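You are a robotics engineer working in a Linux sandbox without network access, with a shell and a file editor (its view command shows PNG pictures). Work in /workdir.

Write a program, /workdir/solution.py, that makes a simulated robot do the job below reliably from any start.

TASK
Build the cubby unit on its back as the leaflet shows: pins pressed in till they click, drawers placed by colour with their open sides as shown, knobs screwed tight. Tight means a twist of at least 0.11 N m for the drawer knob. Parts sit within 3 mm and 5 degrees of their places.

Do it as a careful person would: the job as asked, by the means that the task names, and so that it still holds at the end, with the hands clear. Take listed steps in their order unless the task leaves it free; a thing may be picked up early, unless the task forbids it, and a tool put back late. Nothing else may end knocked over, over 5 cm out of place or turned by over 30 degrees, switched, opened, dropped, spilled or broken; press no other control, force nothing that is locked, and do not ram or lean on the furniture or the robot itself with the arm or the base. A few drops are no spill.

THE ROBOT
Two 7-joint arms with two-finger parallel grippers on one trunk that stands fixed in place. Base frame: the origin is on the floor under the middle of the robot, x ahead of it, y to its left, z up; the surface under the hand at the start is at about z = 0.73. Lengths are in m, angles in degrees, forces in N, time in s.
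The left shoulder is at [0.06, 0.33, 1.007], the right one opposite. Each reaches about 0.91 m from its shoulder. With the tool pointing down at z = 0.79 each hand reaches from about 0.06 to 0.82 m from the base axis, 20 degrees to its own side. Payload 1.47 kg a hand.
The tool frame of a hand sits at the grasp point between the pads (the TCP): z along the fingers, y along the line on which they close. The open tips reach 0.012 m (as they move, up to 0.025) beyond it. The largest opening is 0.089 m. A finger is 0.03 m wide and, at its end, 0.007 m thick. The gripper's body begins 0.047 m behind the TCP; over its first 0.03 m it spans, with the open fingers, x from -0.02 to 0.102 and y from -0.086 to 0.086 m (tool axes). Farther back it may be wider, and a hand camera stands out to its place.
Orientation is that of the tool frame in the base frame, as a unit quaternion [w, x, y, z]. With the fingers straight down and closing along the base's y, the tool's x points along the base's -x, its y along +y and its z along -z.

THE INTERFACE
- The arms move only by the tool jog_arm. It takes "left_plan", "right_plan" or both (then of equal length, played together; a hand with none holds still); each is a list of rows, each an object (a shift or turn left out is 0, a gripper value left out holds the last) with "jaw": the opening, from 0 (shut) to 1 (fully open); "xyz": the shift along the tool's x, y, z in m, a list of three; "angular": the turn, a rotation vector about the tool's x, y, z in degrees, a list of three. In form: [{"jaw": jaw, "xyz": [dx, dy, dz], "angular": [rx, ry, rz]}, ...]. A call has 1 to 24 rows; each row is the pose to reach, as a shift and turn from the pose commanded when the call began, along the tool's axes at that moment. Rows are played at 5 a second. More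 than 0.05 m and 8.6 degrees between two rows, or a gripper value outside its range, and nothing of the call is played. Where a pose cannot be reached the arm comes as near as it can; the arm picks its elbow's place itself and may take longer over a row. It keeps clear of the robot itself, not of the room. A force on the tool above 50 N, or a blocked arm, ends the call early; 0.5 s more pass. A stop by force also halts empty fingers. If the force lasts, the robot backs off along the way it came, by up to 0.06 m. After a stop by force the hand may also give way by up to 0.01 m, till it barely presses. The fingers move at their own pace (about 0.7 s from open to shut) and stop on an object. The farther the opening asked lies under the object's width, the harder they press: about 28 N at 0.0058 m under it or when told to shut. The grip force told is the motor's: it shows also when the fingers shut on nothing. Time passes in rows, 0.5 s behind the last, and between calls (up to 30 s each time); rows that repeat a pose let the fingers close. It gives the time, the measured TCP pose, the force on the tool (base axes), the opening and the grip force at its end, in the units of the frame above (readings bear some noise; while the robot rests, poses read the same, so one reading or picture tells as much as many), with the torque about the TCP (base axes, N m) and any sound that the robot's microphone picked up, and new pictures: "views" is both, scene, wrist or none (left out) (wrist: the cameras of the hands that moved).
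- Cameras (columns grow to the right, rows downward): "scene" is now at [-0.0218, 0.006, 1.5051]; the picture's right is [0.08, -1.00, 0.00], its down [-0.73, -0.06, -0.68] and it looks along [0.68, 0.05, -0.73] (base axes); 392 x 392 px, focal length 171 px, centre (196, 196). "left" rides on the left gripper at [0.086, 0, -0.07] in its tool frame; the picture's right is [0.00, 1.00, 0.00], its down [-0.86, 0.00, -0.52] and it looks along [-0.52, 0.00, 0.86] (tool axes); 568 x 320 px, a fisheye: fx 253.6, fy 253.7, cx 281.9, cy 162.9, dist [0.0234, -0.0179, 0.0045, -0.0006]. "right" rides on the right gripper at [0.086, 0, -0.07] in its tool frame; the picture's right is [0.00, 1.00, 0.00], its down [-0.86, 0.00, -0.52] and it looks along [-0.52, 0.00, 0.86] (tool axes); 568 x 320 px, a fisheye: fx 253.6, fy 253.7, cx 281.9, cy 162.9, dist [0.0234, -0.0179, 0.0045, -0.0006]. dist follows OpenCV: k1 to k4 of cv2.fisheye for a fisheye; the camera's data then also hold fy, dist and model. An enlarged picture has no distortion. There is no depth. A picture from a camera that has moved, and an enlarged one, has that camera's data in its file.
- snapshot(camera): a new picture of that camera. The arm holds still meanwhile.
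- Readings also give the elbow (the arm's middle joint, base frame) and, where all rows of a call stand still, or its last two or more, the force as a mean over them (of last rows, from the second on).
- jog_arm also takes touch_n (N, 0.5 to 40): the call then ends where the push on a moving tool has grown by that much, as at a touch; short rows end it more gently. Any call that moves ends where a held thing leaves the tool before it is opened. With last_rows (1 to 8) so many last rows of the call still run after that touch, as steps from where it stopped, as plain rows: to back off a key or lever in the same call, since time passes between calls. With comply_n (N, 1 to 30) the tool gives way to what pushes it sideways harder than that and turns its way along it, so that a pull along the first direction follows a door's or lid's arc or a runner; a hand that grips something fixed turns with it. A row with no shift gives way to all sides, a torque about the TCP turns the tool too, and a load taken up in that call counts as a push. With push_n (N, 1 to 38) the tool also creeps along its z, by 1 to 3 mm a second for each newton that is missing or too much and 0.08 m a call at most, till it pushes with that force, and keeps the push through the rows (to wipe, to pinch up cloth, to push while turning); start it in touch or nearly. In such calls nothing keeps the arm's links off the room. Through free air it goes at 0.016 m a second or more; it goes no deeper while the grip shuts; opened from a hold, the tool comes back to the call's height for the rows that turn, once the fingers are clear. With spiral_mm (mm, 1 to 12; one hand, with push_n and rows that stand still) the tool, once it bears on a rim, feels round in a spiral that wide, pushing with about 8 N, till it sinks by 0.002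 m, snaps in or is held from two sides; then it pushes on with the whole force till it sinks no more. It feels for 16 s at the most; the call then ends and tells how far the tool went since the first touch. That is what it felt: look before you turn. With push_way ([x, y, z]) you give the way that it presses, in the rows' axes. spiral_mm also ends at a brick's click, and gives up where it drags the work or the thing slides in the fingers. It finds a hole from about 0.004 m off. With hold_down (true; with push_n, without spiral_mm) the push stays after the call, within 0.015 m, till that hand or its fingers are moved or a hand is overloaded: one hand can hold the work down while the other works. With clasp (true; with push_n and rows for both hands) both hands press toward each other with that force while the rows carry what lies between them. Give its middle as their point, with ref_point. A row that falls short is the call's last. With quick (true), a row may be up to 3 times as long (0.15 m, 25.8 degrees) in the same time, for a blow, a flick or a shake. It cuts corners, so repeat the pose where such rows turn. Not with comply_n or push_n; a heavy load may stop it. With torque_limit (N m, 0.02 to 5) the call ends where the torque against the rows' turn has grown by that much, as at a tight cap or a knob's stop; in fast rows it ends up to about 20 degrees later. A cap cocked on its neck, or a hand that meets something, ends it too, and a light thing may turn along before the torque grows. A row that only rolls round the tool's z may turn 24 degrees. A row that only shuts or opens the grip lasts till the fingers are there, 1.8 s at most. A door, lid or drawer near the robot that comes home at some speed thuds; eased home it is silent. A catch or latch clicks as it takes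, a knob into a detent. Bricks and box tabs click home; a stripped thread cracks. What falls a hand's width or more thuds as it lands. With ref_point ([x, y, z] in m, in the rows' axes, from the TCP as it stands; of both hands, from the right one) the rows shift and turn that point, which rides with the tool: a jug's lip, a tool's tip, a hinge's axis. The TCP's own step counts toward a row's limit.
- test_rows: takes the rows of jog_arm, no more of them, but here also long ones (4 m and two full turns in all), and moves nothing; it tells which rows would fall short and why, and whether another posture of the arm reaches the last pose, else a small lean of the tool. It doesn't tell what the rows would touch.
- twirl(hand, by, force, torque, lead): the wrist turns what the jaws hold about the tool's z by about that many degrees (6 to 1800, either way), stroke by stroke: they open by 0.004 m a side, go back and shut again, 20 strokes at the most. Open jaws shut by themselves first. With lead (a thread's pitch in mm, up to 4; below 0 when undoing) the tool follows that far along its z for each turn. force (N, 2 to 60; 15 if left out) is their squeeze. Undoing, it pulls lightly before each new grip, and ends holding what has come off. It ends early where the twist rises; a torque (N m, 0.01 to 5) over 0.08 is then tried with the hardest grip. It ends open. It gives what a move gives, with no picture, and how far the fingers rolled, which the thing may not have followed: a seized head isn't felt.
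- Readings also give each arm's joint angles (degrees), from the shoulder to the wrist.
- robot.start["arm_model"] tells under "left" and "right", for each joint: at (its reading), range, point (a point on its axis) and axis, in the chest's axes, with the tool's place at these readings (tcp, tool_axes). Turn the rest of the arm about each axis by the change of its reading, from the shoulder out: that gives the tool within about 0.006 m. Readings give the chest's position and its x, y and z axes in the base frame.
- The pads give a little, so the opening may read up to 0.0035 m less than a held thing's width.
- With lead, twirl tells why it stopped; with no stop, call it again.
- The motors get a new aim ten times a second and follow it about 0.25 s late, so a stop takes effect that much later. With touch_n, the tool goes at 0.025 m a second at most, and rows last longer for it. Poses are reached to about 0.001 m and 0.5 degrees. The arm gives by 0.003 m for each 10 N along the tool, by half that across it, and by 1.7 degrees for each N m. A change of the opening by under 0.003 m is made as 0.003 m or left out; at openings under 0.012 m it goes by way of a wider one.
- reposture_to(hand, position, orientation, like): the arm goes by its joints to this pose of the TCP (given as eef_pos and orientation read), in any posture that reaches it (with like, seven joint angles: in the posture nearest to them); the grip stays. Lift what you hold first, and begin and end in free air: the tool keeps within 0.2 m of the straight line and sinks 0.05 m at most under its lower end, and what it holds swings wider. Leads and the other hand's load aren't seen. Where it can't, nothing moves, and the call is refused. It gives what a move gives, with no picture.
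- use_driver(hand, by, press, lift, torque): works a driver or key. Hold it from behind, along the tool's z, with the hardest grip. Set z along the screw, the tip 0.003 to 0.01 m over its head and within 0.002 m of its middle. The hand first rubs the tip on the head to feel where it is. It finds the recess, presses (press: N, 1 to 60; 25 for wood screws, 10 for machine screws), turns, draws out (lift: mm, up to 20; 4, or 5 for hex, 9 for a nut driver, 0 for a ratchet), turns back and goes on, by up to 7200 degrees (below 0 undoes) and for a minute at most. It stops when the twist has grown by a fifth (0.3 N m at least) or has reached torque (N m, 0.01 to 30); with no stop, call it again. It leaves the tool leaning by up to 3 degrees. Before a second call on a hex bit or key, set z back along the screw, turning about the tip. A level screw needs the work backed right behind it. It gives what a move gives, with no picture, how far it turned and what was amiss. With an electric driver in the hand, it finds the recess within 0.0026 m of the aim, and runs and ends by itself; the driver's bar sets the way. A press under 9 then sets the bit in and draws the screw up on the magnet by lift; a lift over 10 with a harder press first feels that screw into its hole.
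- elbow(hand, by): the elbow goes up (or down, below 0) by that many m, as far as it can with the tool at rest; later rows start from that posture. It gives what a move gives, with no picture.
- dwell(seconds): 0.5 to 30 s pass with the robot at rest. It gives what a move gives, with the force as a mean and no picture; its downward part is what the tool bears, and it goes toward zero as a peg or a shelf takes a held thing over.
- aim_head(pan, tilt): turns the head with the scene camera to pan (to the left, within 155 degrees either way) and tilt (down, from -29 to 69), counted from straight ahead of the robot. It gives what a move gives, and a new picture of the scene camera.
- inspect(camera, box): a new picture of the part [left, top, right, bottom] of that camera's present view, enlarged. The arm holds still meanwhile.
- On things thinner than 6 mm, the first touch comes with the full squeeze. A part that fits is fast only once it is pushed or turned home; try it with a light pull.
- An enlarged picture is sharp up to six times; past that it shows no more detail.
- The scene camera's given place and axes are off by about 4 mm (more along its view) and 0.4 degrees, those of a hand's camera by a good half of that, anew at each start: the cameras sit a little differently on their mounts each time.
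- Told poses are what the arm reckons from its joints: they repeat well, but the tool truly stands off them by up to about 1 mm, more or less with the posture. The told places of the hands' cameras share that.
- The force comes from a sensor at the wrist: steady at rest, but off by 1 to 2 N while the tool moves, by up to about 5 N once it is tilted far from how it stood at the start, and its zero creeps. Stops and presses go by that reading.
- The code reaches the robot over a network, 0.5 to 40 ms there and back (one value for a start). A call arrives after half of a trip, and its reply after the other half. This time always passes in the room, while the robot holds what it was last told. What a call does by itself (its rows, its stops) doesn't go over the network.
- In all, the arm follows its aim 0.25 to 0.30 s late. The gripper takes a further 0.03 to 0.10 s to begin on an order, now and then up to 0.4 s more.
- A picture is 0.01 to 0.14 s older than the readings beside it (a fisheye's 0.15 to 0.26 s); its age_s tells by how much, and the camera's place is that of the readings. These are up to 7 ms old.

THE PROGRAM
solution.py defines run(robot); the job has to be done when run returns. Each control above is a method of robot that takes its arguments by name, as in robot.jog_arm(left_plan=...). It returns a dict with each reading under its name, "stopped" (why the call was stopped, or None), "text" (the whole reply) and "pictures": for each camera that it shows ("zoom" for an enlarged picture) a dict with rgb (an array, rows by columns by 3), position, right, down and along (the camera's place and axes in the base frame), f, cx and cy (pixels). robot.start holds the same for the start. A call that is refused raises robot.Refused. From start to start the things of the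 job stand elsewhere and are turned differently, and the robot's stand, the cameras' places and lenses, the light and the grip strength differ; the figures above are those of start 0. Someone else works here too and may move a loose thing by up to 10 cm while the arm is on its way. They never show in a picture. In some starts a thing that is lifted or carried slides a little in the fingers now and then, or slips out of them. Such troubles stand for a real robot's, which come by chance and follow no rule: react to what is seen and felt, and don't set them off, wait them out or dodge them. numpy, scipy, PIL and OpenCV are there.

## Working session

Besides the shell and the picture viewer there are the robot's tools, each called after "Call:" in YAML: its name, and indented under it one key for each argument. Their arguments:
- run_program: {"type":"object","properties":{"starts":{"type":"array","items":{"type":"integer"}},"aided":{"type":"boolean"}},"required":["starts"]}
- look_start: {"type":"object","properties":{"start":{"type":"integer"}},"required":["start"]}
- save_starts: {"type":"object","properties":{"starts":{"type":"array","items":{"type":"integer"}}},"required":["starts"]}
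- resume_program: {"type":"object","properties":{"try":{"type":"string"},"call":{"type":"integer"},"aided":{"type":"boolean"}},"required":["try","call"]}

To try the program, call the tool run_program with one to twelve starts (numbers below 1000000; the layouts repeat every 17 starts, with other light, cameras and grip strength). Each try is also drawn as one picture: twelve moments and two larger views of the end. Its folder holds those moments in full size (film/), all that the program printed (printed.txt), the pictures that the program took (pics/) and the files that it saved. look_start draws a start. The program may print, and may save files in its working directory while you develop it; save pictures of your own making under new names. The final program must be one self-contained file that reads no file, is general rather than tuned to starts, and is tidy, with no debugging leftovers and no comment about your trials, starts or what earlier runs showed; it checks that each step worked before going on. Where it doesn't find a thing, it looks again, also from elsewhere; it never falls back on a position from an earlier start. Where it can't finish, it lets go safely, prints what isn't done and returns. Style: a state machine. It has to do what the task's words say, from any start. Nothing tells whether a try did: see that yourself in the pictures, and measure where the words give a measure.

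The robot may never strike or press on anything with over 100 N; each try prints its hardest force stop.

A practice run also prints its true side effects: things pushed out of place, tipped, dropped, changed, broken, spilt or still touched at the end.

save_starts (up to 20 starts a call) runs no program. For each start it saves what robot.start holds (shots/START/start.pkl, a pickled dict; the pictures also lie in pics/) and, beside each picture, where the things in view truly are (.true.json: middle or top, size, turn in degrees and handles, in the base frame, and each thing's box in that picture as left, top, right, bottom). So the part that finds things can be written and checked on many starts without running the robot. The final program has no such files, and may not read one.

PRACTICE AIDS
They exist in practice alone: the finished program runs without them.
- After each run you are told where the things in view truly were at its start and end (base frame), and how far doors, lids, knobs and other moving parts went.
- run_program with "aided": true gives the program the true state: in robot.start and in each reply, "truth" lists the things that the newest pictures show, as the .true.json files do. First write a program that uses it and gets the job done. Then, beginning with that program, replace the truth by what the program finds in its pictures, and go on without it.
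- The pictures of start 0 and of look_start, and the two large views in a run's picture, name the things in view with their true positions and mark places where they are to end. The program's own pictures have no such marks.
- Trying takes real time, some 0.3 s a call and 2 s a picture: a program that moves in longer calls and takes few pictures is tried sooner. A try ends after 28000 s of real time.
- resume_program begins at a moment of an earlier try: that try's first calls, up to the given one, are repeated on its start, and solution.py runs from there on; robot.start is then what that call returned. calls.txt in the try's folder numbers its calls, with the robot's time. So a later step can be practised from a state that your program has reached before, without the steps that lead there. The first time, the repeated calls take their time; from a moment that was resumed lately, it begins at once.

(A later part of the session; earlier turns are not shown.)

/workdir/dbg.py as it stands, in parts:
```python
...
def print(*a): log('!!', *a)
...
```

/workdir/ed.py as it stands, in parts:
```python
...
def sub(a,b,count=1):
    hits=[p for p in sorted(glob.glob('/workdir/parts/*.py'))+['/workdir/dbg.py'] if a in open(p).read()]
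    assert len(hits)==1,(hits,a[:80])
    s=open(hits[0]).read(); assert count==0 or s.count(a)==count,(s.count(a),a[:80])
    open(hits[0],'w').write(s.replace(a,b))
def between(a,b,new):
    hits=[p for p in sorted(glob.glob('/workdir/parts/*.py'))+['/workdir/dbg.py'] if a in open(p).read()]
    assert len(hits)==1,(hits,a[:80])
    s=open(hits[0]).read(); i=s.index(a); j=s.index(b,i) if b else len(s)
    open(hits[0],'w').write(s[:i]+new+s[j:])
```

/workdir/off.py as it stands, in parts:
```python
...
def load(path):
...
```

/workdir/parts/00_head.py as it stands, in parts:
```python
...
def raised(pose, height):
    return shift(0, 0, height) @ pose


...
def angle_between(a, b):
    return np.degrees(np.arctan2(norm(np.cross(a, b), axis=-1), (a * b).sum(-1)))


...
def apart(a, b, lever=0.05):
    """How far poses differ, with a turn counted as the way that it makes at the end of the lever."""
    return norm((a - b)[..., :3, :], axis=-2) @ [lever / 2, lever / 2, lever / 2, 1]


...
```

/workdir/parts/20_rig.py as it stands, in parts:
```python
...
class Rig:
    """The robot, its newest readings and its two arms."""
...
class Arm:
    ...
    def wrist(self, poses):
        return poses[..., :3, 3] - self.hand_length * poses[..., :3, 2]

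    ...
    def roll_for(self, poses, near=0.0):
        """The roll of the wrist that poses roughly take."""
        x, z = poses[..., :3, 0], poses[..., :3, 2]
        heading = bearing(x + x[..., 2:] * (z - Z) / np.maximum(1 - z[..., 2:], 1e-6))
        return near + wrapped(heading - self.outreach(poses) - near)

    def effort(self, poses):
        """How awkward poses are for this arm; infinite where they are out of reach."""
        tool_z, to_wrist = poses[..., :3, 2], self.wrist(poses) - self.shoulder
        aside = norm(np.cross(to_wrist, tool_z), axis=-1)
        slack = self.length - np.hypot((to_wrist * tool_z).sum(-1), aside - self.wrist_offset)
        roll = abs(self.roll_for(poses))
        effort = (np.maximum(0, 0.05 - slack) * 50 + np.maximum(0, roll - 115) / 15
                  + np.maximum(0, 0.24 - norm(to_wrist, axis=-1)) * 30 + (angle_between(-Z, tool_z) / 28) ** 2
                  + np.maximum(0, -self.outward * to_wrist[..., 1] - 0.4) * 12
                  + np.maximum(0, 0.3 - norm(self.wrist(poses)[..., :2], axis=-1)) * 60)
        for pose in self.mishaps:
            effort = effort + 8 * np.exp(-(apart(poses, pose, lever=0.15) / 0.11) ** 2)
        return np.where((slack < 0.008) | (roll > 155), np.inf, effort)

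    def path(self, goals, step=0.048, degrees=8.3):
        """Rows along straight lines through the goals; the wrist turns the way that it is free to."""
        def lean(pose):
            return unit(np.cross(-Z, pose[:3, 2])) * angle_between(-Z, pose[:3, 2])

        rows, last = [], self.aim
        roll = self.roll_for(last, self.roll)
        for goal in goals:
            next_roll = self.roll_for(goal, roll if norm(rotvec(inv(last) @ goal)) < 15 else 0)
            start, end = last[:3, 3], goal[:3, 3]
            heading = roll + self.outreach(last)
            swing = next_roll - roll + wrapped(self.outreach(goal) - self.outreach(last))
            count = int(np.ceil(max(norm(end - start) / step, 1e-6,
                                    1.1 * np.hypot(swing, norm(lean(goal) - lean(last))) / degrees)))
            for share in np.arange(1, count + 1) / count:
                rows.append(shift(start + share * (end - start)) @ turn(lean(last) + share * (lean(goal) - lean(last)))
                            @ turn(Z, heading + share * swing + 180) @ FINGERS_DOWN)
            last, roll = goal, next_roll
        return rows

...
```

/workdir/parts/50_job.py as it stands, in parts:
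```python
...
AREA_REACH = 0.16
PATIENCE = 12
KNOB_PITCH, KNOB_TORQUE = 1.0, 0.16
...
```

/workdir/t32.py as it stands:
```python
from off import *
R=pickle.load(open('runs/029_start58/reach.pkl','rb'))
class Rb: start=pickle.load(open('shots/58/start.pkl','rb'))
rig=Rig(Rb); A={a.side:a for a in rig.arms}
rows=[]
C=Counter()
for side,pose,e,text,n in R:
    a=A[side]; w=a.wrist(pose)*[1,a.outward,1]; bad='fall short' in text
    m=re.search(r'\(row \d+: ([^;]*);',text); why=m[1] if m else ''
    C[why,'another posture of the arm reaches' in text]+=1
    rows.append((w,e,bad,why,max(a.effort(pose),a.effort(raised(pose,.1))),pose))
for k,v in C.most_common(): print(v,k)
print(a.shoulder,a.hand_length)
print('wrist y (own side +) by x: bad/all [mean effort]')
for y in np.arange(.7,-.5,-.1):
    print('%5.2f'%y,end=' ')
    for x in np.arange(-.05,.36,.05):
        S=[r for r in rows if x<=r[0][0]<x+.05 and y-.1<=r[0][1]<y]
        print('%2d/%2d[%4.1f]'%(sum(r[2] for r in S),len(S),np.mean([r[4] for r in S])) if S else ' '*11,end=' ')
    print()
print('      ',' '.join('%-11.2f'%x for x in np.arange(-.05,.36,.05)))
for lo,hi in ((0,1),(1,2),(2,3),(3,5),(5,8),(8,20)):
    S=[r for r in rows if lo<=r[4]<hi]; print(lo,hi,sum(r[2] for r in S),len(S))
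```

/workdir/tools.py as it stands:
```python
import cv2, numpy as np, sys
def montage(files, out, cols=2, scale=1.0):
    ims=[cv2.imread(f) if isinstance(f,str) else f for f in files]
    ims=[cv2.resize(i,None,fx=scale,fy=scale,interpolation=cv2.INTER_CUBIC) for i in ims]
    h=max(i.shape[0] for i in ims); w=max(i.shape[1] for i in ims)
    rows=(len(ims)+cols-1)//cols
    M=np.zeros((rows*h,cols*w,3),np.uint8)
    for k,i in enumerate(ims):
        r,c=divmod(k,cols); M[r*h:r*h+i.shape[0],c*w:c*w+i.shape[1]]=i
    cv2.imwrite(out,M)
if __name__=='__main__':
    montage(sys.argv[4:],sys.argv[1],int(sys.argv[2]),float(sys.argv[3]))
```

```bash
cd /workdir && cat parts/30_vision.py
```

```text
# ---------------------------------------------------------------- vision

BINS = 12
GLARE = 5.35
PALETTE = {
    # The middle and the spread of log brightness, log red / green and log green / blue.
    'wood': ((-0.6, 0.02, 0.02), (1.4, 0.11, 0.14)),
    'beech': ((-0.6, 0.08, 0.08), (1.3, 0.1, 0.14)),
    'black': ((-1.2, -0.05, -0.05), (0.9, 0.14, 0.14)),
    'mat': ((-0.5, -0.17, -0.15), (0.8, 0.09, 0.12)),
    'white': ((0.05, -0.09, -0.2), (0.5, 0.11, 0.13)),
    'brass': ((-0.7, 0.08, 0.52), (1.6, 0.14, 0.28)),
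    'red': ((-0.6, 0.6, -0.13), (0.9, 0.3, 0.17)),
    'yellow': ((-0.35, 0.03, 0.62), (1.0, 0.13, 0.45)),
    'green': ((-0.5, -0.56, 0.2), (0.9, 0.25, 0.17)),
    'blue': ((-0.45, -0.42, -0.58), (0.9, 0.25, 0.22)),
}
TONES, SPREADS = np.array([PALETTE[colour] for colour in COLOURS]).transpose(1, 0, 2)
TO_TONE = np.array([[1 / 3, 1, 0], [1 / 3, -1, 1], [1 / 3, 0, -1]])


def told_pose(picture):
    pose = shift(picture['position'])
    axes = np.column_stack([picture['right'], picture['down'], picture['along']])
    pose[:3, :3] = Rotation.from_matrix(axes).as_matrix()
    return pose


class Camera:
    """A camera's correction: how it sits on its mount, and how it renders the back panel's wood."""

    def __init__(self, slack):
        self.slack = np.repeat(slack, 3)
        self.mount = np.eye(4)
        self.wood = None

    def estimate(self, view):
        """Takes the tone of wood roughly from the brightest part of a picture of the whole kit."""
        tones = view.tones[view.free]
        self.wood = np.median(tones[tones[:, 0] > np.percentile(tones[:, 0], 85)], 0) + (-0.05, 0.08, 0.18)

    def balance(self, views, origin):
        """Takes the tone of wood from the back panel at this pose."""
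        points = apply(origin, [(x, y, 0) for x in (-0.06, 0, 0.06) for y in (-0.07, 0, 0.07)])
        spots = [(view, *view.index(view.project(points))) for view in views if view.camera is self]
        if not any(free.any() for *_, free in spots):
            raise Trouble('a camera does not show the back panel')
        self.wood = np.median(np.concatenate([view.tones[row, column][free] for view, row, column, free in spots]), 0)


class View:
    """An enlarged picture, with the solids of the robot that may hide things in it."""

    def __init__(self, picture, camera, screens):
        self.camera, self.screens = camera, screens
        self.told = told_pose(picture)
        self.focal, self.centre = picture['f'], np.array([picture['cx'], picture['cy']]) - 0.5
        self.image = np.log(cv2.GaussianBlur(picture['rgb'].astype(np.float32), (0, 0), 0.7) + 12)
        self.size = len(self.image)

    @property
    def pose(self):
        return self.told @ self.camera.mount

    @property
    def eye(self):
        return self.pose[:3, 3]

    def move(self, motion):
        self.told, self.screens = motion @ self.told, self.screens.at(motion)

    def project(self, points):
        local = apply(inv(self.pose), points)
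        return local[..., :2] / np.maximum(local[..., 2:], 1e-3) * self.focal + self.centre

    def rays(self, pixels):
        flat = (pixels - self.centre) / self.focal
        return np.concatenate([flat, np.ones_like(flat[..., :1])], -1) @ self.pose[:3, :3].T

    def index(self, pixels):
        """Rows and columns of these pixels, and which of them show more than the robot."""
        column, row = np.moveaxis(np.clip(pixels + 0.5, 0, self.size - 1).astype(int), -1, 0)
        return row, column, self.free[row, column]

    def shows(self, point):
        return self.index(self.project(point))[2]

    @cached_property
    def free(self):
        cells = np.stack(np.meshgrid(*[np.arange(2, self.size, 4.0)] * 2), -1)
        hidden = self.screens.hide(self.eye, self.eye + 2 * self.rays(cells.reshape(-1, 2)), 0.0005)
        free = ~np.kron(hidden.reshape(cells.shape[:2]), np.ones((4, 4), bool))[:self.size, :self.size]
        return ndimage.binary_erosion(free, iterations=3)

    @cached_property
    def tones(self):
        return cv2.GaussianBlur(self.image, (0, 0), 1.2) @ TO_TONE

    @cached_property
    def edges(self):
        """For each direction, how near each pixel is to a clear edge that runs that way."""
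        dx, dy = (cv2.Sobel(self.image, -1, *order, scale=1 / 8) for order in ((1, 0), (0, 1)))
        cosine, sine = (cv2.GaussianBlur(part.sum(2), (0, 0), 1) for part in (dy * dy - dx * dx, -2 * dx * dy))
        strength, angle = np.hypot(cosine, sine) ** 0.5, np.arctan2(sine, cosine)
        strength = np.maximum(strength - 2 * np.median(strength), 0)
        strength /= strength + 0.03
        maps = []
        for k in range(BINS):
            near = strength * np.exp(8 * (np.cos(angle - np.float32(2 * np.pi * k / BINS)) - 1))
            for _ in range(6):
                near = np.maximum(near, 0.72 * cv2.dilate(near, None))
            maps.append(near)
        return (np.array(maps) * 255).astype(np.uint8)

    @cached_property
    def lines(self):
        """The two ends of each straight edge in the picture."""
        finder = cv2.createLineSegmentDetector()
        channels = np.clip((self.image - 2.4) * 80, 0, 255).astype(np.uint8).transpose(2, 0, 1)
        ends = np.concatenate([np.reshape(found, (-1, 2, 2)) for found in
                               (finder.detect(channel.copy())[0] for channel in channels[::2]) if found is not None])
        length = norm(ends[:, 1] - ends[:, 0], axis=1) * self.index(ends.mean(1))[2]
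        return ends[np.argsort(-length)[:min(700, (length > 12).sum())]]

    def edge_at(self, pixels, ways):
        row, column, free = self.index(pixels)
        direction = np.rint(np.arctan2(ways[..., 1], ways[..., 0]) * (BINS / np.pi)).astype(int) % BINS
        return self.edges[direction, row, column] / 255, free

    def colour_at(self, pixels, tags):
        row, column, free = self.index(pixels)
        tones = self.tones[row, column]
        off = (tones - self.camera.wood - TONES[tags]) / SPREADS[tags]
        glint = (tones[..., 0] > GLARE) & (tags == COLOURS.index('brass'))
        return np.maximum(1 / (1 + (off * off).sum(-1) ** 2 / 4), 0.7 * glint), free

    def facing(self, marks, eyes):
        """Which marks face each of the eyes; these are given in the marks' frame."""
        least = np.where(marks.tag < 0, 0, 0.3) * norm(eyes - marks.point[:1].sum(0), axis=-1, keepdims=True)
        first, second = (eyes @ normal.T - (marks.point * normal).sum(1) > least
                         for normal in (marks.first, marks.second))
        return np.where(marks.tag == Marks.OUTLINE, first ^ second, first | second)

    def seen(self, marks, solids):
        """The edge marks in sight, each moved to where its eased edge shows."""
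        marks = marks[(marks.tag < 0) & self.facing(marks, self.eye)]
        marks = marks[self.shows(marks.point)]
        if len(marks):
            marks = marks[~solids.hide(self.eye, marks.point)]
        sight, corner = marks.point - self.eye, marks.first + marks.second
        grazing = unit(np.cross(sight, marks.way))
        grazing *= np.sign((grazing * corner).sum(1, keepdims=True))
        on_outline = (sight * marks.first).sum(1) * (sight * marks.second).sum(1) < 0
        bulge = np.where(on_outline[:, None], grazing, unit(corner))
        return marks.point + marks.radius[:, None] * (bulge - corner), marks.way, on_outline

    def offsets(self, points, ways, reach):
        """How far the picture's edges lie from the points: the normals, the distances and their weights."""
        sight = points - self.eye
        normals = unit(np.cross(sight, ways))
        pixels = self.project(points)
        across, along = ((self.project(points + 1e-4 * way) - pixels) * 1e4 for way in (normals, ways))
        reach = np.maximum(reach, 1.5 / norm(across, axis=1))[:, None]
        steps = np.linspace(-1.5, 1.5, 31) * reach
        spots = pixels[:, None] + steps[..., None] * across[:, None]

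        def sample(aside):
            where = (spots + aside[:, None]).astype(np.float32)
            return cv2.remap(self.image, where, None, cv2.INTER_LINEAR, borderMode=cv2.BORDER_REPLICATE)

        slope = norm(sum(sample(k * unit(along) + 0.7 * unit(across)) - sample(k * unit(along) - 0.7 * unit(across))
                         for k in (-1.5, 0, 1.5)), axis=2) / 4.2
        peaks = (slope[:, 1:-1] >= slope[:, :-2]) & (slope[:, 1:-1] >= slope[:, 2:])
        best = (peaks * slope[:, 1:-1] * np.exp(-(steps / reach)[:, 1:-1] ** 2)).argmax(1) + 1
        rows = np.arange(len(points))
        before, top, after = (slope[rows, best + k] for k in (-1, 0, 1))
        finer = np.clip((before - after) / np.minimum(2 * (before - 2 * top + after), -1e-9), -1, 1)
        weights = (top ** 2 / (top ** 2 + 0.04 ** 2) * norm(np.cross(unit(sight), ways), axis=1)
                   / (1 + (norm(sight, axis=1) / self.focal / 0.0007) ** 2))
        return normals, steps[rows, best] + finer * 0.1 * reach[:, 0], weights


def likeness(marks, poses, views, solids=None, trust=0.0):
    """How well the pictures show the marks at each pose, from 0 to 1.

    It tends to the trust where few marks are in sight, and with trust it bears with colours that a sheen has paled.
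    """
    is_edge = marks.tag < 0
    edge_marks, colour_marks = marks[is_edge], marks[~is_edge]
    totals = np.zeros((4, len(poses)))
    for view in views:
        to_camera = inv(view.pose) @ poses
        turned, offset = to_camera[:, :3, :3].transpose(0, 2, 1), to_camera[:, None, :3, 3]
        eyes = -(offset @ to_camera[:, :3, :3])[:, 0]
        for k, some in ((0, edge_marks), (2, colour_marks)):
            shown = view.facing(some, eyes)
            local = (some.point @ turned + offset)[shown]
            flat = local[:, :2] / np.maximum(local[:, 2:], 1e-3)
            which, mark = np.nonzero(shown)
            if k == 0:
                ways = (some.way @ turned)[shown]
                value, free = view.edge_at(flat * view.focal + view.centre, ways[:, :2] - flat * ways[:, 2:])
            else:
                value, free = view.colour_at(flat * view.focal + view.centre, some.tag[mark])
            if solids is not None and len(local):
                free &= ~solids.hide(view.eye, apply(view.pose, local))
            totals[k:k + 2] += [np.bincount(which, weights, len(poses)) for weights in (value * free, free)]
    edge, colour = ((totals[k] + share * trust) / (totals[k + 1] + share + 1e-9)
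                    for k, share in ((0, 0.04 * len(edge_marks)), (2, 0.02 * len(colour_marks))))
    return edge * (colour + (1 - colour) * trust / 2) if len(edge_marks) else colour


def distinct(poses, count):
    """The first so many of the poses that are not much like an earlier one."""
    chosen = poses[:1]
    for pose in poses[1:]:
        if len(chosen) < count and apart(pose, chosen, 0.03).min() > 0.008:
            chosen = np.concatenate([chosen, [pose]])
    return chosen


def jittered(shape, poses, slack, count, axes):
    """Each pose, and so many random steps from it of about the slack, in the given axes or round its middle."""
    random = np.random.default_rng(round(1e6 * slack[0]))
    steps = random.normal(size=(count, 6)) * slack * (random.random((count, 6)) < 0.7)
    motions = np.array([np.eye(4)] + [shift(step[:3]) @ turn(step[3:]) for step in steps])
    pivots = np.array([shift(apply(pose, shape.middle)) if axes is None else axes for pose in poses])[:, None]
    return pivots @ motions @ inv(pivots) @ poses[:, None]


def climb(shape, poses, views, slack, axes=None, keep=16):
    """The best of the poses, each improved by ever smaller random steps."""
    for marks, count in ((shape.sketch[shape.sketch.tag >= 0], 10000), (shape.sketch, 1500), (shape.sample, 600)):
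        scores = [likeness(marks, poses[k:k + 500], views) for k in range(0, len(poses), 500)]
        poses = poses[np.argsort(-np.concatenate(scores))[:count]]
    poses = distinct(poses, keep)
    for scale in (1, 0.7, 0.5, 0.35, 0.2):
        trials = jittered(shape, poses, slack * scale, 24, axes)
        scores = likeness(shape.sample, trials.reshape(-1, 4, 4), views).reshape(len(poses), -1)
        poses = trials[np.arange(len(poses)), scores.argmax(1)]
    scores = scores.max(1)
    return distinct(poses[np.argsort(-scores)[:np.sum(scores >= 0.45 * scores.max())]], keep)


def refine(shape, pose, views, solids, slack, axes=None, cameras=(), reaches=(0.003, 0.002, 0.0013, 0.001)):
    """Fits the shape's edges to the pictures; the listed cameras are corrected along with it."""
    axes = shift(apply(pose, shape.middle)) if axes is None else axes
    stiffness = np.diag(np.concatenate([slack, *(camera.slack for camera in cameras)]) ** -2.0)
    state = np.concatenate([np.zeros(6), *([*camera.mount[:3, 3], *rotvec(camera.mount)] for camera in cameras)])

    def rates(points, normals, origin):
        return np.hstack([normals @ origin[:3, :3],
                          np.radians(np.cross(points - origin[:3, 3], normals)) @ origin[:3, :3]])

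    for reach in reaches:
        now, found = moved(pose, state[:6], axes), []
        for view in views:
            points, ways, on_outline = view.seen(shape.marks.at(now), solids + shape.solids.at(now))
            if len(points):
                normals, offsets, weights = view.offsets(points, ways, reach)
                rows = [rates(points, normals, axes)]
                rows += [-rates(points, normals, view.pose) * (view.camera is camera) for camera in cameras]
                found.append((np.hstack(rows), offsets, weights * (0.5 + 0.5 * on_outline)))
        if not found:
            break
        rows, offsets, weights = map(np.concatenate, zip(*found))
        step = np.zeros_like(state)
        for width in (1, 0.6, 0.35):
            weighted = rows.T * weights / (1 + ((offsets - rows @ step) / (width * reach)) ** 2) / 0.001 ** 2
            step = np.linalg.solve(weighted @ rows + stiffness, weighted @ offsets - stiffness @ state)
        state = state + step
        for k, camera in enumerate(cameras, 1):
            camera.mount = moved(np.eye(4), state[6 * k:6 * k + 6], np.eye(4))
    return moved(pose, state[:6], axes)


def straight_edges(views, low, high):
    """The straight edges in a box of space that the views agree on, as pairs of ends."""
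    found = []
    for a, b in itertools.combinations(views, 2):
        rays = a.rays(a.lines), b.rays(b.lines)
        normal_a, normal_b = (unit(np.cross(ends[:, 0], ends[:, 1])) for ends in rays)
        depth = (normal_b @ (b.eye - a.eye)) / (rays[0] @ normal_b.T + 1e-12)
        middle = a.eye + np.einsum('ikj,ikx->ijx', depth, rays[0]) / 2
        i, j = np.nonzero(((middle > low) & (middle < high)).all(2) & (abs(normal_a @ normal_b.T) < 0.98))
        ends_a = a.eye + depth[i, :, j, None] * rays[0][i]
        ends_b = b.eye + rays[1][j] * ((normal_a[i] @ (a.eye - b.eye))[:, None]
                                       / (rays[1][j] * normal_a[i, None]).sum(2))[..., None]
        way = unit(ends_a[:, 1] - ends_a[:, 0])
        span_a, span_b = (np.sort(((ends - ends_a[:, :1]) * way[:, None]).sum(2)) for ends in (ends_a, ends_b))
        span = np.column_stack([np.maximum(span_a, span_b)[:, 0], np.minimum(span_a, span_b)[:, 1]])
        good = np.diff(span)[:, 0] > np.maximum(0.011, 0.4 * np.maximum(np.diff(span_a), np.diff(span_b))[:, 0])
        found.append((ends_a[:, :1] + span[..., None] * way[:, None])[good])
    ends = np.concatenate(found)
    points = ends[:, :1] + np.linspace(0.1, 0.9, 7)[:, None] * (ends[:, 1:] - ends[:, :1])
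    support = 0
    for view in views:
        pixels = view.project(points)
        value, free = view.edge_at(pixels, pixels[:, -1:] - pixels[:, :1])
        support += (free * np.maximum(value - 0.3, -0.1)).mean(1)
    ends = ends[np.argsort(-support * norm(ends[:, 1] - ends[:, 0], axis=1) ** 0.3)]
    cells = np.rint(np.hstack([ends.mean(1) / 0.005, np.diff(ends, axis=1)[:, 0] ** 2 / 0.0005]))
    return ends[np.sort(np.unique(cells, axis=0, return_index=True)[1])[:700]]


def box_guesses(shape, ends):
    """Poses at which a corner of the shape's body lies where two edges meet squarely, or where a level one ends."""
    tops = ends[:150][abs(ends[:150, 1, 2] - ends[:150, 0, 2]) < 0.003].reshape(-1, 1, 3)
    ends = np.concatenate([ends, tops - [0 * Z, 0.021 * Z]])
    way = unit(ends[:, 1] - ends[:, 0])
    i, j = np.nonzero(np.triu(abs(way @ way.T) < 0.1))
    between = ends[j, 0] - ends[i, 0]
    meet = abs((between * np.cross(way[i], way[j])).sum(1)) < 0.003
    i, j, between = i[meet], j[meet], between[meet]
    corner = ends[i, 0] + way[i] * ((between * way[i]).sum(1) - (between * way[j]).sum(1)
                                    * (way[i] * way[j]).sum(1))[:, None]
    legs, spans = [], []
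    for k in (i, j):
        span = ((ends[k] - corner[:, None]) * way[k, None]).sum(2)
        sign = np.sign(span.sum(1, keepdims=True))
        legs.append(way[k] * sign)
        spans.append(np.sort(span * sign))
    third = unit(np.cross(*legs))
    axes = np.stack([legs[0], np.cross(third, legs[0]), third], 2)
    poses = []
    for order in map(list, itertools.permutations(range(3))):
        size = shape.size[order]
        fits = np.all([(span[:, 0] > -0.004) & (span[:, 0] < 0.3 * length) & (span[:, 1] > 0.25 * length)
                       & (span[:, 1] < length + 0.005) for span, length in zip(spans, size)], 0)
        for side, flip_x, flip_z in itertools.product((-1, 1), (1, -1)[:3 - len(shape.symmetry)], (-1, 1)):
            own = axes[fits][:, :, np.argsort(order)]
            x, z = flip_x * own[:, :, 0], flip_z * own[:, :, 2]
            pose = np.tile(np.eye(4), (len(own), 1, 1))
            pose[:, :3] = np.stack([x, np.cross(z, x), z, corner[fits] + axes[fits] @ (size * [1, 1, side] / 2)
                                    + z * shape.size[2] / 2], 2)
            poses.append(pose)
    return np.concatenate(poses)


def round_guesses(shape, views, low, high):
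    """Poses at which the shape's head lies where the views show a round spot of its colour."""
    grid = np.stack(np.meshgrid(*map(np.arange, low, high, [0.004] * 3), indexing='ij'), -1)
    points, tag = grid.reshape(-1, 3), shape.sample.tag[-1]
    colours = [view.colour_at(view.project(points), tag) for view in views]
    count = sum(free for _, free in colours)
    likely = np.nonzero((sum(value * free for value, free in colours) > 0.45 * count) & (count > 1))[0]
    ring, score = np.array([turn(Z, degrees)[:2, 0] for degrees in range(0, 360, 30)]), np.zeros(len(points))
    for view, (colour, _) in zip(views, colours):
        radius = 0.53 * shape.size[0] * view.focal / norm(points[likely] - view.eye, axis=1)
        value, free = view.edge_at(view.project(points[likely])[:, None] + radius[:, None, None] * ring,
                                   ring[:, ::-1] * [-1, 1])
        score[likely] += (value * free).mean(1) * colour[likely] / (count[likely] + 1)
    score *= score == ndimage.maximum_filter(score.reshape(grid.shape[:3]), 5).ravel()
    leans = [turn(Z, heading) @ turn(Y, lean) for lean, step in ((0, 360), (45, 45), (90, 30), (135, 90), (180, 360))
             for heading in range(0, 360, step)]
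    return np.array([shift(points[k]) @ lean @ shift(-shape.middle) for k in np.argsort(-score)[:40] for lean in leans])


def anyhow(shape):
    """The slack of a pose that is free in every way."""
    return np.repeat([0.003, 0.25 / max(shape.size)], 3)


def sliding(shape):
    """The slack of a pose that rests on a level."""
    return anyhow(shape) * [1, 1, 0.01, 0.002, 0.002, 1]


def match(shape, pose, views, solids, trust=0.0):
    return likeness(shape.marks, pose[None], views, solids + shape.solids.at(pose), trust)[0]


def locate(shape, pose, views, solids, slack, axes=None):
    """A pose corrected as far as the pictures call for it, and how well it then shows."""
    starts = (pose, *climb(shape, jittered(shape, pose[None], slack, 400, axes)[0], views, slack / 3, axes, keep=2))
    poses = np.array([pose, *(refine(shape, start, views, solids, slack / 3, axes) for start in starts)])
    scores = np.array([match(shape, other, views, solids, trust=0.65) for other in poses])
    best = (scores - np.minimum(12 * apart(poses, pose), 0.12) - 0.03 * (apart(poses, pose) == 0)).argmax()
    return poses[best], scores[best]


def levelled(shape, pose, levels):
    """The pose squarely at rest on one of the levels, if it nearly is so."""
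    axis = 2 if shape.is_round else abs(pose[2, :3]).argmax()
    up, middle = pose[:3, axis] * np.sign(pose[2, axis]), shift(apply(pose, shape.middle))
    if angle_between(up, Z) > (25 if shape.is_round else 10):
        return None
    pose = moved(pose, [0, 0, 0, *unit(np.cross(up, Z)) * angle_between(up, Z)], middle)
    rise = min(np.array(levels) - shape.solids.at(pose).bottom(), key=abs)
    return raised(pose, rise) if abs(rise) < 0.006 else None


def openness(pose, views, solids):
    """How much the pictures speak for a drawer's open side being as in this pose.

    Inner corners show all along an open side, and it is dark under the front; a shadow comes up from the foot.
    """
    evidence = 0
    for view in views:
        aside, facing, _ = unit(apply(pose, (0, -0.025, -0.04)) - view.eye) @ pose[:3, :3]
        half = 0.021 - 0.002 * abs(aside) / max(facing, 0.18)
        points = apply(pose, [(x, -0.0255, z) for z in np.linspace(-0.017, -0.068, 18)
                              for x in np.linspace(-half, half, 27)])
        row, column, free = view.index(view.project(points))
        in_sight = (free & ~solids.hide(view.eye, points, 0.001)).reshape(18, -1).all(1)
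        lines = view.image[row, column, 0].reshape(18, -1)[in_sight]
        if len(lines) > 7:
            contrast = np.exp(np.log(abs(lines[:, 2:] - lines[:, :-2]).max(1) + 0.01).mean())
            gloom = np.percentile(lines, 90) - np.percentile(lines[:len(lines) // 3 + 1], 15) + 0.03
            verdict = np.interp(contrast * gloom, [0.03, 0.06, 0.13], [-1, 0, 1])
            evidence += np.interp(facing, [0.18, 0.3], [0, 1.5]) * verdict
    return evidence


def settle(shape, pose, views, solids, levels):
    """Yields a rough pose made exact, freely and at rest on a level, each time with its merit and its slack."""
    pose = refine(shape, pose, views, solids, anyhow(shape))
    yield 0.88 * match(shape, pose, views, solids) + 0.02 * pose[2, 2], pose, anyhow(shape) / 3
    pose = levelled(shape, pose, levels)
    if pose is not None:
        pose = refine(shape, pose, views, solids, sliding(shape))
        yield match(shape, pose, views, solids) + 0.02 * pose[2, 2], pose, sliding(shape)


def guesses(shapes, views, low, high):
    """Yields the shapes that may be in a box of space, each with a rough pose."""
    ends = None
    for shape in shapes:
        if shape.is_round:
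            poses = round_guesses(shape, views, low, high)
        else:
            ends = straight_edges(views, low, high) if ends is None else ends
            poses = box_guesses(shape, ends)
        middles = (poses @ [*shape.middle, 1])[:, :3]
        poses = poses[middles[:, 2] - abs(poses[:, 2, :3]) @ shape.size / 2 > low[2] - 0.006]
        if len(poses):
            for pose in climb(shape, poses, views, anyhow(shape), keep=40 if shape.is_round else 16):
                yield from ((shape, pose @ flip) for flip in (np.eye(4), *shape.flips))
```

```bash
cd /workdir && cat ed.py lg.sh ev.sh off.py t26.py t13.py; python3 t32.py; ls runs | tail -30
```

```text
import glob
def sub(a,b,count=1):
    hits=[p for p in sorted(glob.glob('/workdir/parts/*.py'))+['/workdir/dbg.py'] if a in open(p).read()]
    assert len(hits)==1,(hits,a[:80])
    s=open(hits[0]).read(); assert count==0 or s.count(a)==count,(s.count(a),a[:80])
    open(hits[0],'w').write(s.replace(a,b))
def between(a,b,new):
    hits=[p for p in sorted(glob.glob('/workdir/parts/*.py'))+['/workdir/dbg.py'] if a in open(p).read()]
    assert len(hits)==1,(hits,a[:80])
    s=open(hits[0]).read(); i=s.index(a); j=s.index(b,i) if b else len(s)
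    open(hits[0],'w').write(s[:i]+new+s[j:])
#!/bin/sh
# lg.sh RUN [from] [to]: short log
grep -v -E 'align|RECOVER|SURVEY|PICK #|FIT #|SET_DOWN #|HAND_OVER #|FASTEN #|reposture_to|test_rows|held thing left the tool \[' runs/$1/log.txt | awk -v a=${2:-140} -v b=${3:-99999} '$1>a && $1<b' | sed -e 's/; the commanded pose.*//' -e 's/ cpu [0-9.]*//' -e 's/  */ /g' | grep -v -E 'confirm .* True 0\.(2[5-9]|[3-9][0-9])>' | cut -c1-${W:-150}
#!/bin/sh
# ev.sh RUN from [lines]: events
grep -E 'STEP|INJECTED|!!|    \+ ' runs/$1/log.txt | awk -v a=${2:-190} '$1>a' | sed -e 's/; the commanded pose.*//' -e 's/ cpu [0-9.]*//' -e 's/  */ /g' | grep -v 'stopped: dropped' | cut -c1-130 | awk '/STEP/{last=$0; next} {if(last)print last; last=""; print}' | head -${3:-20}
# offline loader for debug dumps
import pickle, glob, sys, time, os
src=''.join(open(f).read() for f in sorted(glob.glob('/workdir/parts/*.py')))
exec(compile(src,'parts','exec'))
np.set_printoptions(suppress=True, linewidth=220, precision=1, legacy='1.25')
SH={s.name:s for s in [PANEL,SIDE,SHELF,DIVIDER,PIN,KNOB,PIN_BLOCK,*DRAWERS.values()]}
def load(path):
    d=pickle.load(open(path,'rb')); folder=os.path.dirname(path)
    w=World(d['origin']); w.props=[Solids(*c) for c in d['props']]; w.colours=d['colours']
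    w.parts=[Part(SH[n],p,s) for n,p,s in d['parts']]
    w.steps=leaflet_steps(w.origin,w.colours)
    for s,(k,f) in zip(w.steps,d['steps']): s.part=None if k is None else w.parts[k]; s.fast=f
    cams={}
    for k,(m,wood) in d['cams'].items():
        cams[k]=Camera((.002,.3)); cams[k].mount=m; cams[k].wood=wood
    views=[getview(folder,n,cams) for n in d['views']]
    d['cams']=cams
    return w,views,d
def getview(folder,n,cams):
    p,name,scr,truth=pickle.load(open('%s/v%03d.pkl'%(folder,n),'rb'))
    p['rgb']=cv2.imdecode(p['rgb'],1)
    v=View(p,cams[name],Solids(*scr)); v.rgb=p['rgb']; v.truth=truth; v.n=n; v.name=name
    return v
def pstr(w,p):
    q=inv(w.origin)@p
    return '%s y%.0f t%.1f'%((q[:3,3]*1e3).round(1),bearing(q[:3,0]),angle_between(Z,q[:3,2]))
def terr(part,views):
    T=[t for v in views for t in (v.truth or [])]
    lo,hi=part.solids.bounds(); c=(lo.min(0)+hi.max(0))/2
    key=part.shape.name.split()[-1] if part.shape not in DRAWERS.values() else part.shape.name
    key={'panel':'side','board':'shelf'}.get(key,key)
    T=[t for t in T if key in t['name'] and (key!='knob' or 'small' not in t['name']) and norm(c-t['centre'])<.03]
    if not T: return None,''
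    t=min(T,key=lambda t:norm(c-t['centre']))
    return norm(c-t['centre'])*1e3,'ERR%s ty%s tt%s'%(((c-t['centre'])*1e3).round(1),t['yaw'],t['tilt'])
def draw(views,items,w,out='tmp/a.png',cols=2,scale=1.0,crop=None):
    from tools import montage
    L=[]
    for v in views:
        S=2; im=cv2.resize(v.rgb[...,::-1].copy(),None,fx=S,fy=S,interpolation=cv2.INTER_CUBIC)
        for k,(shape,pose) in enumerate(items):
            pts,_,_=v.seen(shape.marks.at(pose),shape.solids.at(pose))
            for u in v.project(pts): cv2.circle(im,tuple(((u+.5)*S).astype(int).tolist()),1,[(0,0,255),(0,255,0),(255,0,0),(255,0,255),(0,255,255)][k%5],-1)
        if crop is not None:
            u=((v.project(crop[0])+.5)*S).astype(int); h=int(crop[1]*v.focal/norm(crop[0]-v.eye)*S)
            im=cv2.copyMakeBorder(im,2000,2000,2000,2000,cv2.BORDER_CONSTANT)[u[1]+2000-h:u[1]+2000+h,u[0]+2000-h:u[0]+2000+h]
        L.append(cv2.resize(im,(int(640*scale),)*2,interpolation=cv2.INTER_AREA))
    montage(L,out,cols,1.0)
# replay choose on a dump (state after the update)
from off import *
class FakeRig: pass
def job_for(f,update=True):
    w,views,d=load(f)
    if update and 'centre' in d: w.update(views,d['centre'],AREA_REACH,d['least'])
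    class R: start=pickle.load(open(glob.glob('shots/*/start.pkl')[0],'rb'))
    j=Job(R); j.world=w; return j,views
if __name__=='__main__':
  for f in sys.argv[1:]:
    j,views=job_for('runs/%s.pkl'%f); w=j.world; t=time.time()
    try: s=j.choose()
    except Trouble as e: print(f,'TROUBLE',e); continue
    if s is not State.PICK: print(f,s); continue
    a,part,g=j.hold; tool=part.pose@g; leg=j.routes.legs[j.rig.arms.index(a)][j.nearest_grasp()]
    print(f,w.steps.index(j.step),part.shape.name,a.side,pstr(w,part.pose),'lean %.0f'%angle_between(-Z,tool[:3,2]),'g',g[:3,3]*1e3,'w%.0f'%(j.width*1e3),leg.kind.name,pstr(w,leg.goal),'%.1f'%leg.cost,'%.1fs'%(time.time()-t))
from off import *
from tools import montage
L=[]
for a in sys.argv[1:]:
    run,n=a.split(':')
    p=pickle.load(open('runs/%s/v%03d.pkl'%(run,int(n)),'rb'))[0]
    im=cv2.imdecode(p['rgb'],1)[...,::-1].copy(); print(a,im.shape,p['f'])
    L.append(cv2.resize(im,(480,480),interpolation=cv2.INTER_AREA))
montage(L,'tmp/a.png',4)
679 ('', False)
68 ('the arm would meet the other arm', False)
55 ("the arm would meet the robot's body", False)
28 ('joint 2, 4 at its end (1 is at the shoulder)', False)
23 ("the arm would meet the robot's body", True)
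19 ('joint 2, 4 at its end (1 is at the shoulder)', True)
12 ('the arm would meet the other arm', True)
7 ('joint 4 at its end (1 is at the shoulder)', True)
3 ('joint 4 at its end (1 is at the shoulder)', False)
2 ('joint 4, 7 at its end (1 is at the shoulder)', True)
1 ('joint 2, 4, 7 at its end (1 is at the shoulder)', True)
1 ('joint 4, 7 at its end (1 is at the shoulder)', False)
1 ('joint 2 at its end (1 is at the shoulder)', False)
1 ('joint 2 at its end (1 is at the shoulder)', True)
[ 0.1 -0.3  1. ] 0.24673222
wrist y (own side +) by x: bad/all [mean effort]
 0.70                          0/ 1[ 3.7]              0/ 4[ 3.4]  0/ 4[ 2.9]  0/ 2[ 3.6]  0/ 4[ 3.0]  0/ 2[ 2.9] 
 0.60  0/ 1[ 5.4]  0/ 1[ 3.0]  1/ 3[ 5.0]  2/ 8[ 3.9]  0/ 5[ 3.6]  0/ 9[ 1.5]  0/10[ 2.0]  0/ 9[ 2.7]             
 0.50              3/ 3[ 6.4]  6/ 6[ 6.9]  6/ 7[ 5.5]  5/ 9[ 3.9]  3/16[ 2.9]  1/12[ 2.1]  1/20[ 2.7]  0/ 3[ 0.7] 
 0.40  3/ 3[ 7.7]  9/ 9[ 9.4]  4/ 4[ 9.1] 12/12[ 7.0] 12/14[ 5.6]  5/17[ 4.0]  3/19[ 2.5]  0/25[ 1.8]  0/ 3[ 2.2] 
 0.30  3/ 3[10.6]  2/ 2[12.9]  4/ 4[ 9.5] 13/13[ 7.6] 15/18[ 5.9]  7/23[ 3.1]  1/18[ 2.8]  0/24[ 1.8]  0/ 2[ 0.7] 
 0.20  2/ 3[13.0]  1/ 1[14.0]  2/ 4[12.0]  7/14[10.8]  1/17[ 7.2]  1/16[ 3.4]  0/23[ 2.0]  0/22[ 1.8]  0/ 4[ 1.5] 
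 0.10              0/ 1[15.8]  0/ 6[15.0]  0/13[11.4]  0/17[ 8.3]  2/15[ 5.7]  0/23[ 2.6]  0/21[ 1.7]  0/ 4[ 2.1] 
 0.00                                      0/ 6[13.2]  1/16[ 8.5]  0/19[ 6.8]  0/26[ 3.4]  1/28[ 1.7]  0/ 3[ 1.9] 
-0.10  3/ 3[13.4]  2/ 3[13.2]  7/ 7[13.8]  0/ 5[10.5]  0/ 9[ 7.0]  2/14[ 4.0]  3/23[ 3.1]  0/25[ 3.0]  0/ 3[ 2.2] 
-0.20  1/ 1[ 9.1]  3/ 3[ 8.4]  7/ 7[ 6.8] 10/10[ 6.3] 11/20[ 5.0]  4/16[ 4.9]  0/21[ 4.3]  0/20[ 4.7]  0/ 8[ 3.2] 
-0.30  1/ 1[ 8.4]  3/ 3[ 7.4] 11/11[ 6.9]  7/ 7[ 7.6]  3/ 6[ 4.2]  3/ 8[ 6.2]  1/ 6[ 7.9]  0/ 4[ 6.4]  0/ 1[ 6.8] 
-0.40                                                                                                             
       -0.05       0.00        0.05        0.10        0.15        0.20        0.25        0.30        0.35       
0 1 0 92
1 2 3 111
2 3 18 121
3 5 37 214
5 8 89 204
8 20 74 158
021_start34
022_start20
022_start32
022_start36
022_start37
022_start38
022_start39
024_start33
025_start33
026_start40
026_start41
026_start42
026_start43
026_start44
026_start45
026_start46
026_start47
026_start48
026_start49
027_start50
027_start51
027_start52
027_start53
027_start54
027_start55
027_start56
027_start57
027_start58
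027_start59
029_start58
```

```bash
cd /workdir && cat > t33.py <<'EOF'
from off import *
R=pickle.load(open('runs/029_start58/reach.pkl','rb'))
class Rb: start=pickle.load(open('shots/58/start.pkl','rb'))
rig=Rig(Rb); A={a.side:a for a in rig.arms}
rows=[]
for side,pose,e,text,n in R:
    a=A[side]; w=a.wrist(pose)*[1,a.outward,1]; bad='fall short' in text
    rows.append((*w,bad,'another posture of the arm reaches' in text,max(a.effort(pose),a.effort(raised(pose,.1)))))
r=np.array(rows,float)
own=np.hypot(r[:,0]-.06,r[:,1]-.33); oth=np.hypot(r[:,0]-.06,r[:,1]+.33)
for name,d,m in (('own',own,r[:,1]>0),('other',oth,r[:,1]<=0)):
    print(name)
    for lo in np.arange(.06,.34,.02):
        s=m&(d>=lo)&(d<lo+.02); print('  %.2f %d/%d (other posture %d)  effort %.1f'%(lo,r[s,3].sum(),s.sum(),(r[s,3]*r[s,4]).sum(),r[s,5].mean() if s.any() else 0))
print('z',r[:,2].min(),r[:,2].max())
for lo,hi in ((0,1),(1,2),(2,3),(3,5),(5,8),(8,20),(20,1e9),(1e9,np.inf)):
    s=(r[:,5]>=lo)&(r[:,5]<=hi); print(lo,hi,r[s,3].sum(),s.sum())
EOF
python3 t33.py
```

```text
own
  0.06 18/18 (other posture 0)  effort 7.7
  0.08 12/12 (other posture 0)  effort 7.6
  0.10 19/19 (other posture 6)  effort 6.9
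  0.12 18/18 (other posture 14)  effort 6.4
  0.14 22/29 (other posture 13)  effort 6.6
  0.16 19/37 (other posture 13)  effort 5.6
  0.18 4/38 (other posture 3)  effort 4.7
  0.20 3/28 (other posture 1)  effort 4.5
  0.22 3/38 (other posture 0)  effort 3.7
  0.24 3/47 (other posture 1)  effort 3.4
  0.26 1/48 (other posture 0)  effort 3.8
  0.28 2/62 (other posture 0)  effort 3.0
  0.30 0/37 (other posture 0)  effort 4.0
  0.32 0/36 (other posture 0)  effort 4.9
  0.34 0/31 (other posture 0)  effort 3.0
other
  0.06 8/8 (other posture 0)  effort 6.8
  0.08 13/13 (other posture 0)  effort 6.2
  0.10 6/6 (other posture 0)  effort 6.6
  0.12 9/14 (other posture 2)  effort 5.4
  0.14 11/17 (other posture 3)  effort 7.7
  0.16 6/17 (other posture 2)  effort 7.4
  0.18 3/17 (other posture 1)  effort 6.4
  0.20 4/18 (other posture 3)  effort 8.0
  0.22 2/23 (other posture 1)  effort 5.0
  0.24 1/17 (other posture 0)  effort 5.3
  0.26 0/19 (other posture 0)  effort 5.5
  0.28 3/32 (other posture 1)  effort 4.7
  0.30 1/29 (other posture 1)  effort 5.0
  0.32 0/29 (other posture 0)  effort 4.7
  0.34 0/22 (other posture 0)  effort 4.9
z 0.8880358310196972 1.0740545230860121
0 1 0.0 92
1 2 3.0 111
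2 3 18.0 121
3 5 37.0 214
5 8 89.0 204
8 20 74.0 158
20 1000000000.0 0.0 0
1000000000.0 inf 0.0 0
```

```bash
cd /workdir && python3 - <<'EOF'
from ed import *
between("        tool_z, to_wrist = poses[..., :3, 2], self.wrist(poses) - self.shoulder","    def path(self",'''        tool_z, wrist = poses[..., :3, 2], self.wrist(poses)
        to_wrist = wrist - self.shoulder
        aside = norm(np.cross(to_wrist, tool_z), axis=-1)
        slack = self.length - np.hypot((to_wrist * tool_z).sum(-1), aside - self.wrist_offset)
        off_shoulders = np.hypot(to_wrist[..., 0], abs(wrist[..., 1]) - abs(self.shoulder[1]))
        roll = abs(self.roll_for(poses))
        effort = (np.maximum(0, 0.05 - slack) * 50 + np.maximum(0, roll - 115) / 15
                  + np.maximum(0, 0.23 - off_shoulders) * 80 + (angle_between(-Z, tool_z) / 28) ** 2
                  + np.maximum(0, -self.outward * to_wrist[..., 1] - 0.4) * 12
                  + np.maximum(0, 0.28 - norm(wrist[..., :2], axis=-1)) * 40)
        for pose in self.mishaps:
            effort = effort + 8 * np.exp(-(apart(poses, pose, lever=0.15) / 0.11) ** 2)
        return np.where((slack < 0.008) | (roll > 155) | (off_shoulders < 0.155), np.inf, effort)

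''')
sub("PATIENCE = 12","PATIENCE = 16")
EOF
python3 t33.py | tail -8; python3 t26.py 027_start59/u112 027_start51/u120; ./ev.sh 027_start59 190 30 | tail -14; ./ev.sh 027_start58 190 14
```

```text
0 1 0.0 109
1 2 1.0 106
2 3 4.0 105
3 5 10.0 186
5 8 25.0 134
8 20 22.0 89
20 1000000000.0 0.0 0
1000000000.0 inf 159.0 171
027_start59/u112 TROUBLE there is no blue drawer that a hand can take
027_start51/u120 10 divider left [-160.1   96.2   65.8] y-89 t0.1 lean 0 g [  0.    0.  -15.1] w12 FIT [32.  33.3 70. ] y0 t0.0 0.0 0.7s
 760.5 + locking pin 0.45 [ 63.8 -100.2 82. ] y0 t0.0 
 760.5 !! FASTEN: no hand gets at the locking pin
 784.3 !! FASTEN: no hand gets at the locking pin
 802.8 !! FASTEN: no hand gets at the locking pin
 825.0 !! FASTEN: no hand gets at the locking pin
 849.1 !! FASTEN: no hand gets at the locking pin
 872.9 !! FASTEN: no hand gets at the locking pin
 896.7 !! FASTEN: no hand gets at the locking pin
 919.0 !! FASTEN: no hand gets at the locking pin
 942.0 !! FASTEN: no hand gets at the locking pin
 964.7 !! FASTEN: no hand gets at the locking pin
 988.4 !! FASTEN: no hand gets at the locking pin
1011.9 !! FASTEN: no hand gets at the locking pin
1011.9 !! Not done: locking pin, divider, blue drawer, yellow drawer, red drawer, knob, knob, knob, knob.
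 198.4 + side panel 0.57 [-211.9 271.2 -6.3] y-91 t115.8 ERR[-0.2 0.7 -0.3] ty179.0 tt116
 223.2 STEP 1 side panel right [-212.9 271.5 -6.3] y-91 t115.8 lean 26 roll 7 g [-64. 19.3 -35. ] w70 HAND_OVER 11.3
 232.6 !! PICK: the right arm cannot get there
 232.6 STEP 1 side panel right [-212.9 271.5 -6.3] y-91 t115.8 lean 30 roll 4 g [ 70. 21.4 -35. ] w70 HAND_OVER 11.3
 235.5 !! PICK: the right arm cannot get there
 235.5 STEP 1 side panel left [-212.9 271.5 -6.3] y-91 t115.8 lean 26 roll -95 g [-64. 19.3 -35. ] w70 HAND_OVER 11.7
 241.7 !! PICK: the left arm cannot get there
 241.7 STEP 1 side panel left [-212.9 271.5 -6.3] y-91 t115.8 lean 26 roll 85 g [-64. 19.3 -35. ] w70 HAND_OVER 12.4
 244.8 !! PICK: the left arm cannot get there
 244.8 STEP 1 side panel left [-212.9 271.5 -6.3] y-91 t115.8 lean 30 roll -58 g [ 70. 21.4 -35. ] w70 HAND_OVER 11.7
 247.8 !! PICK: the left arm cannot get there
 247.8 STEP 1 side panel left [-212.9 271.5 -6.3] y-91 t115.8 lean 50 roll 21 g [-67. 22.2 -35. ] w70 HAND_OVER 12.3
 257.7 !! PICK: the fingers missed the side panel
 278.4 + side panel 0.55 [-223.8 277.8 -6.2] y89 t111.1 ERR[ 0.1 0.9 -0.2] ty179.0 tt111
```

```bash
cd /workdir && python3 t13.py 027_start59:112 027_start59:113 027_start59:114 027_start59:115
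```

```text
027_start59:112 (568, 568, 3) 373.7
027_start59:113 (568, 568, 3) 373.7
027_start59:114 (568, 568, 3) 373.7
027_start59:115 (392, 392, 3) 886.6
```

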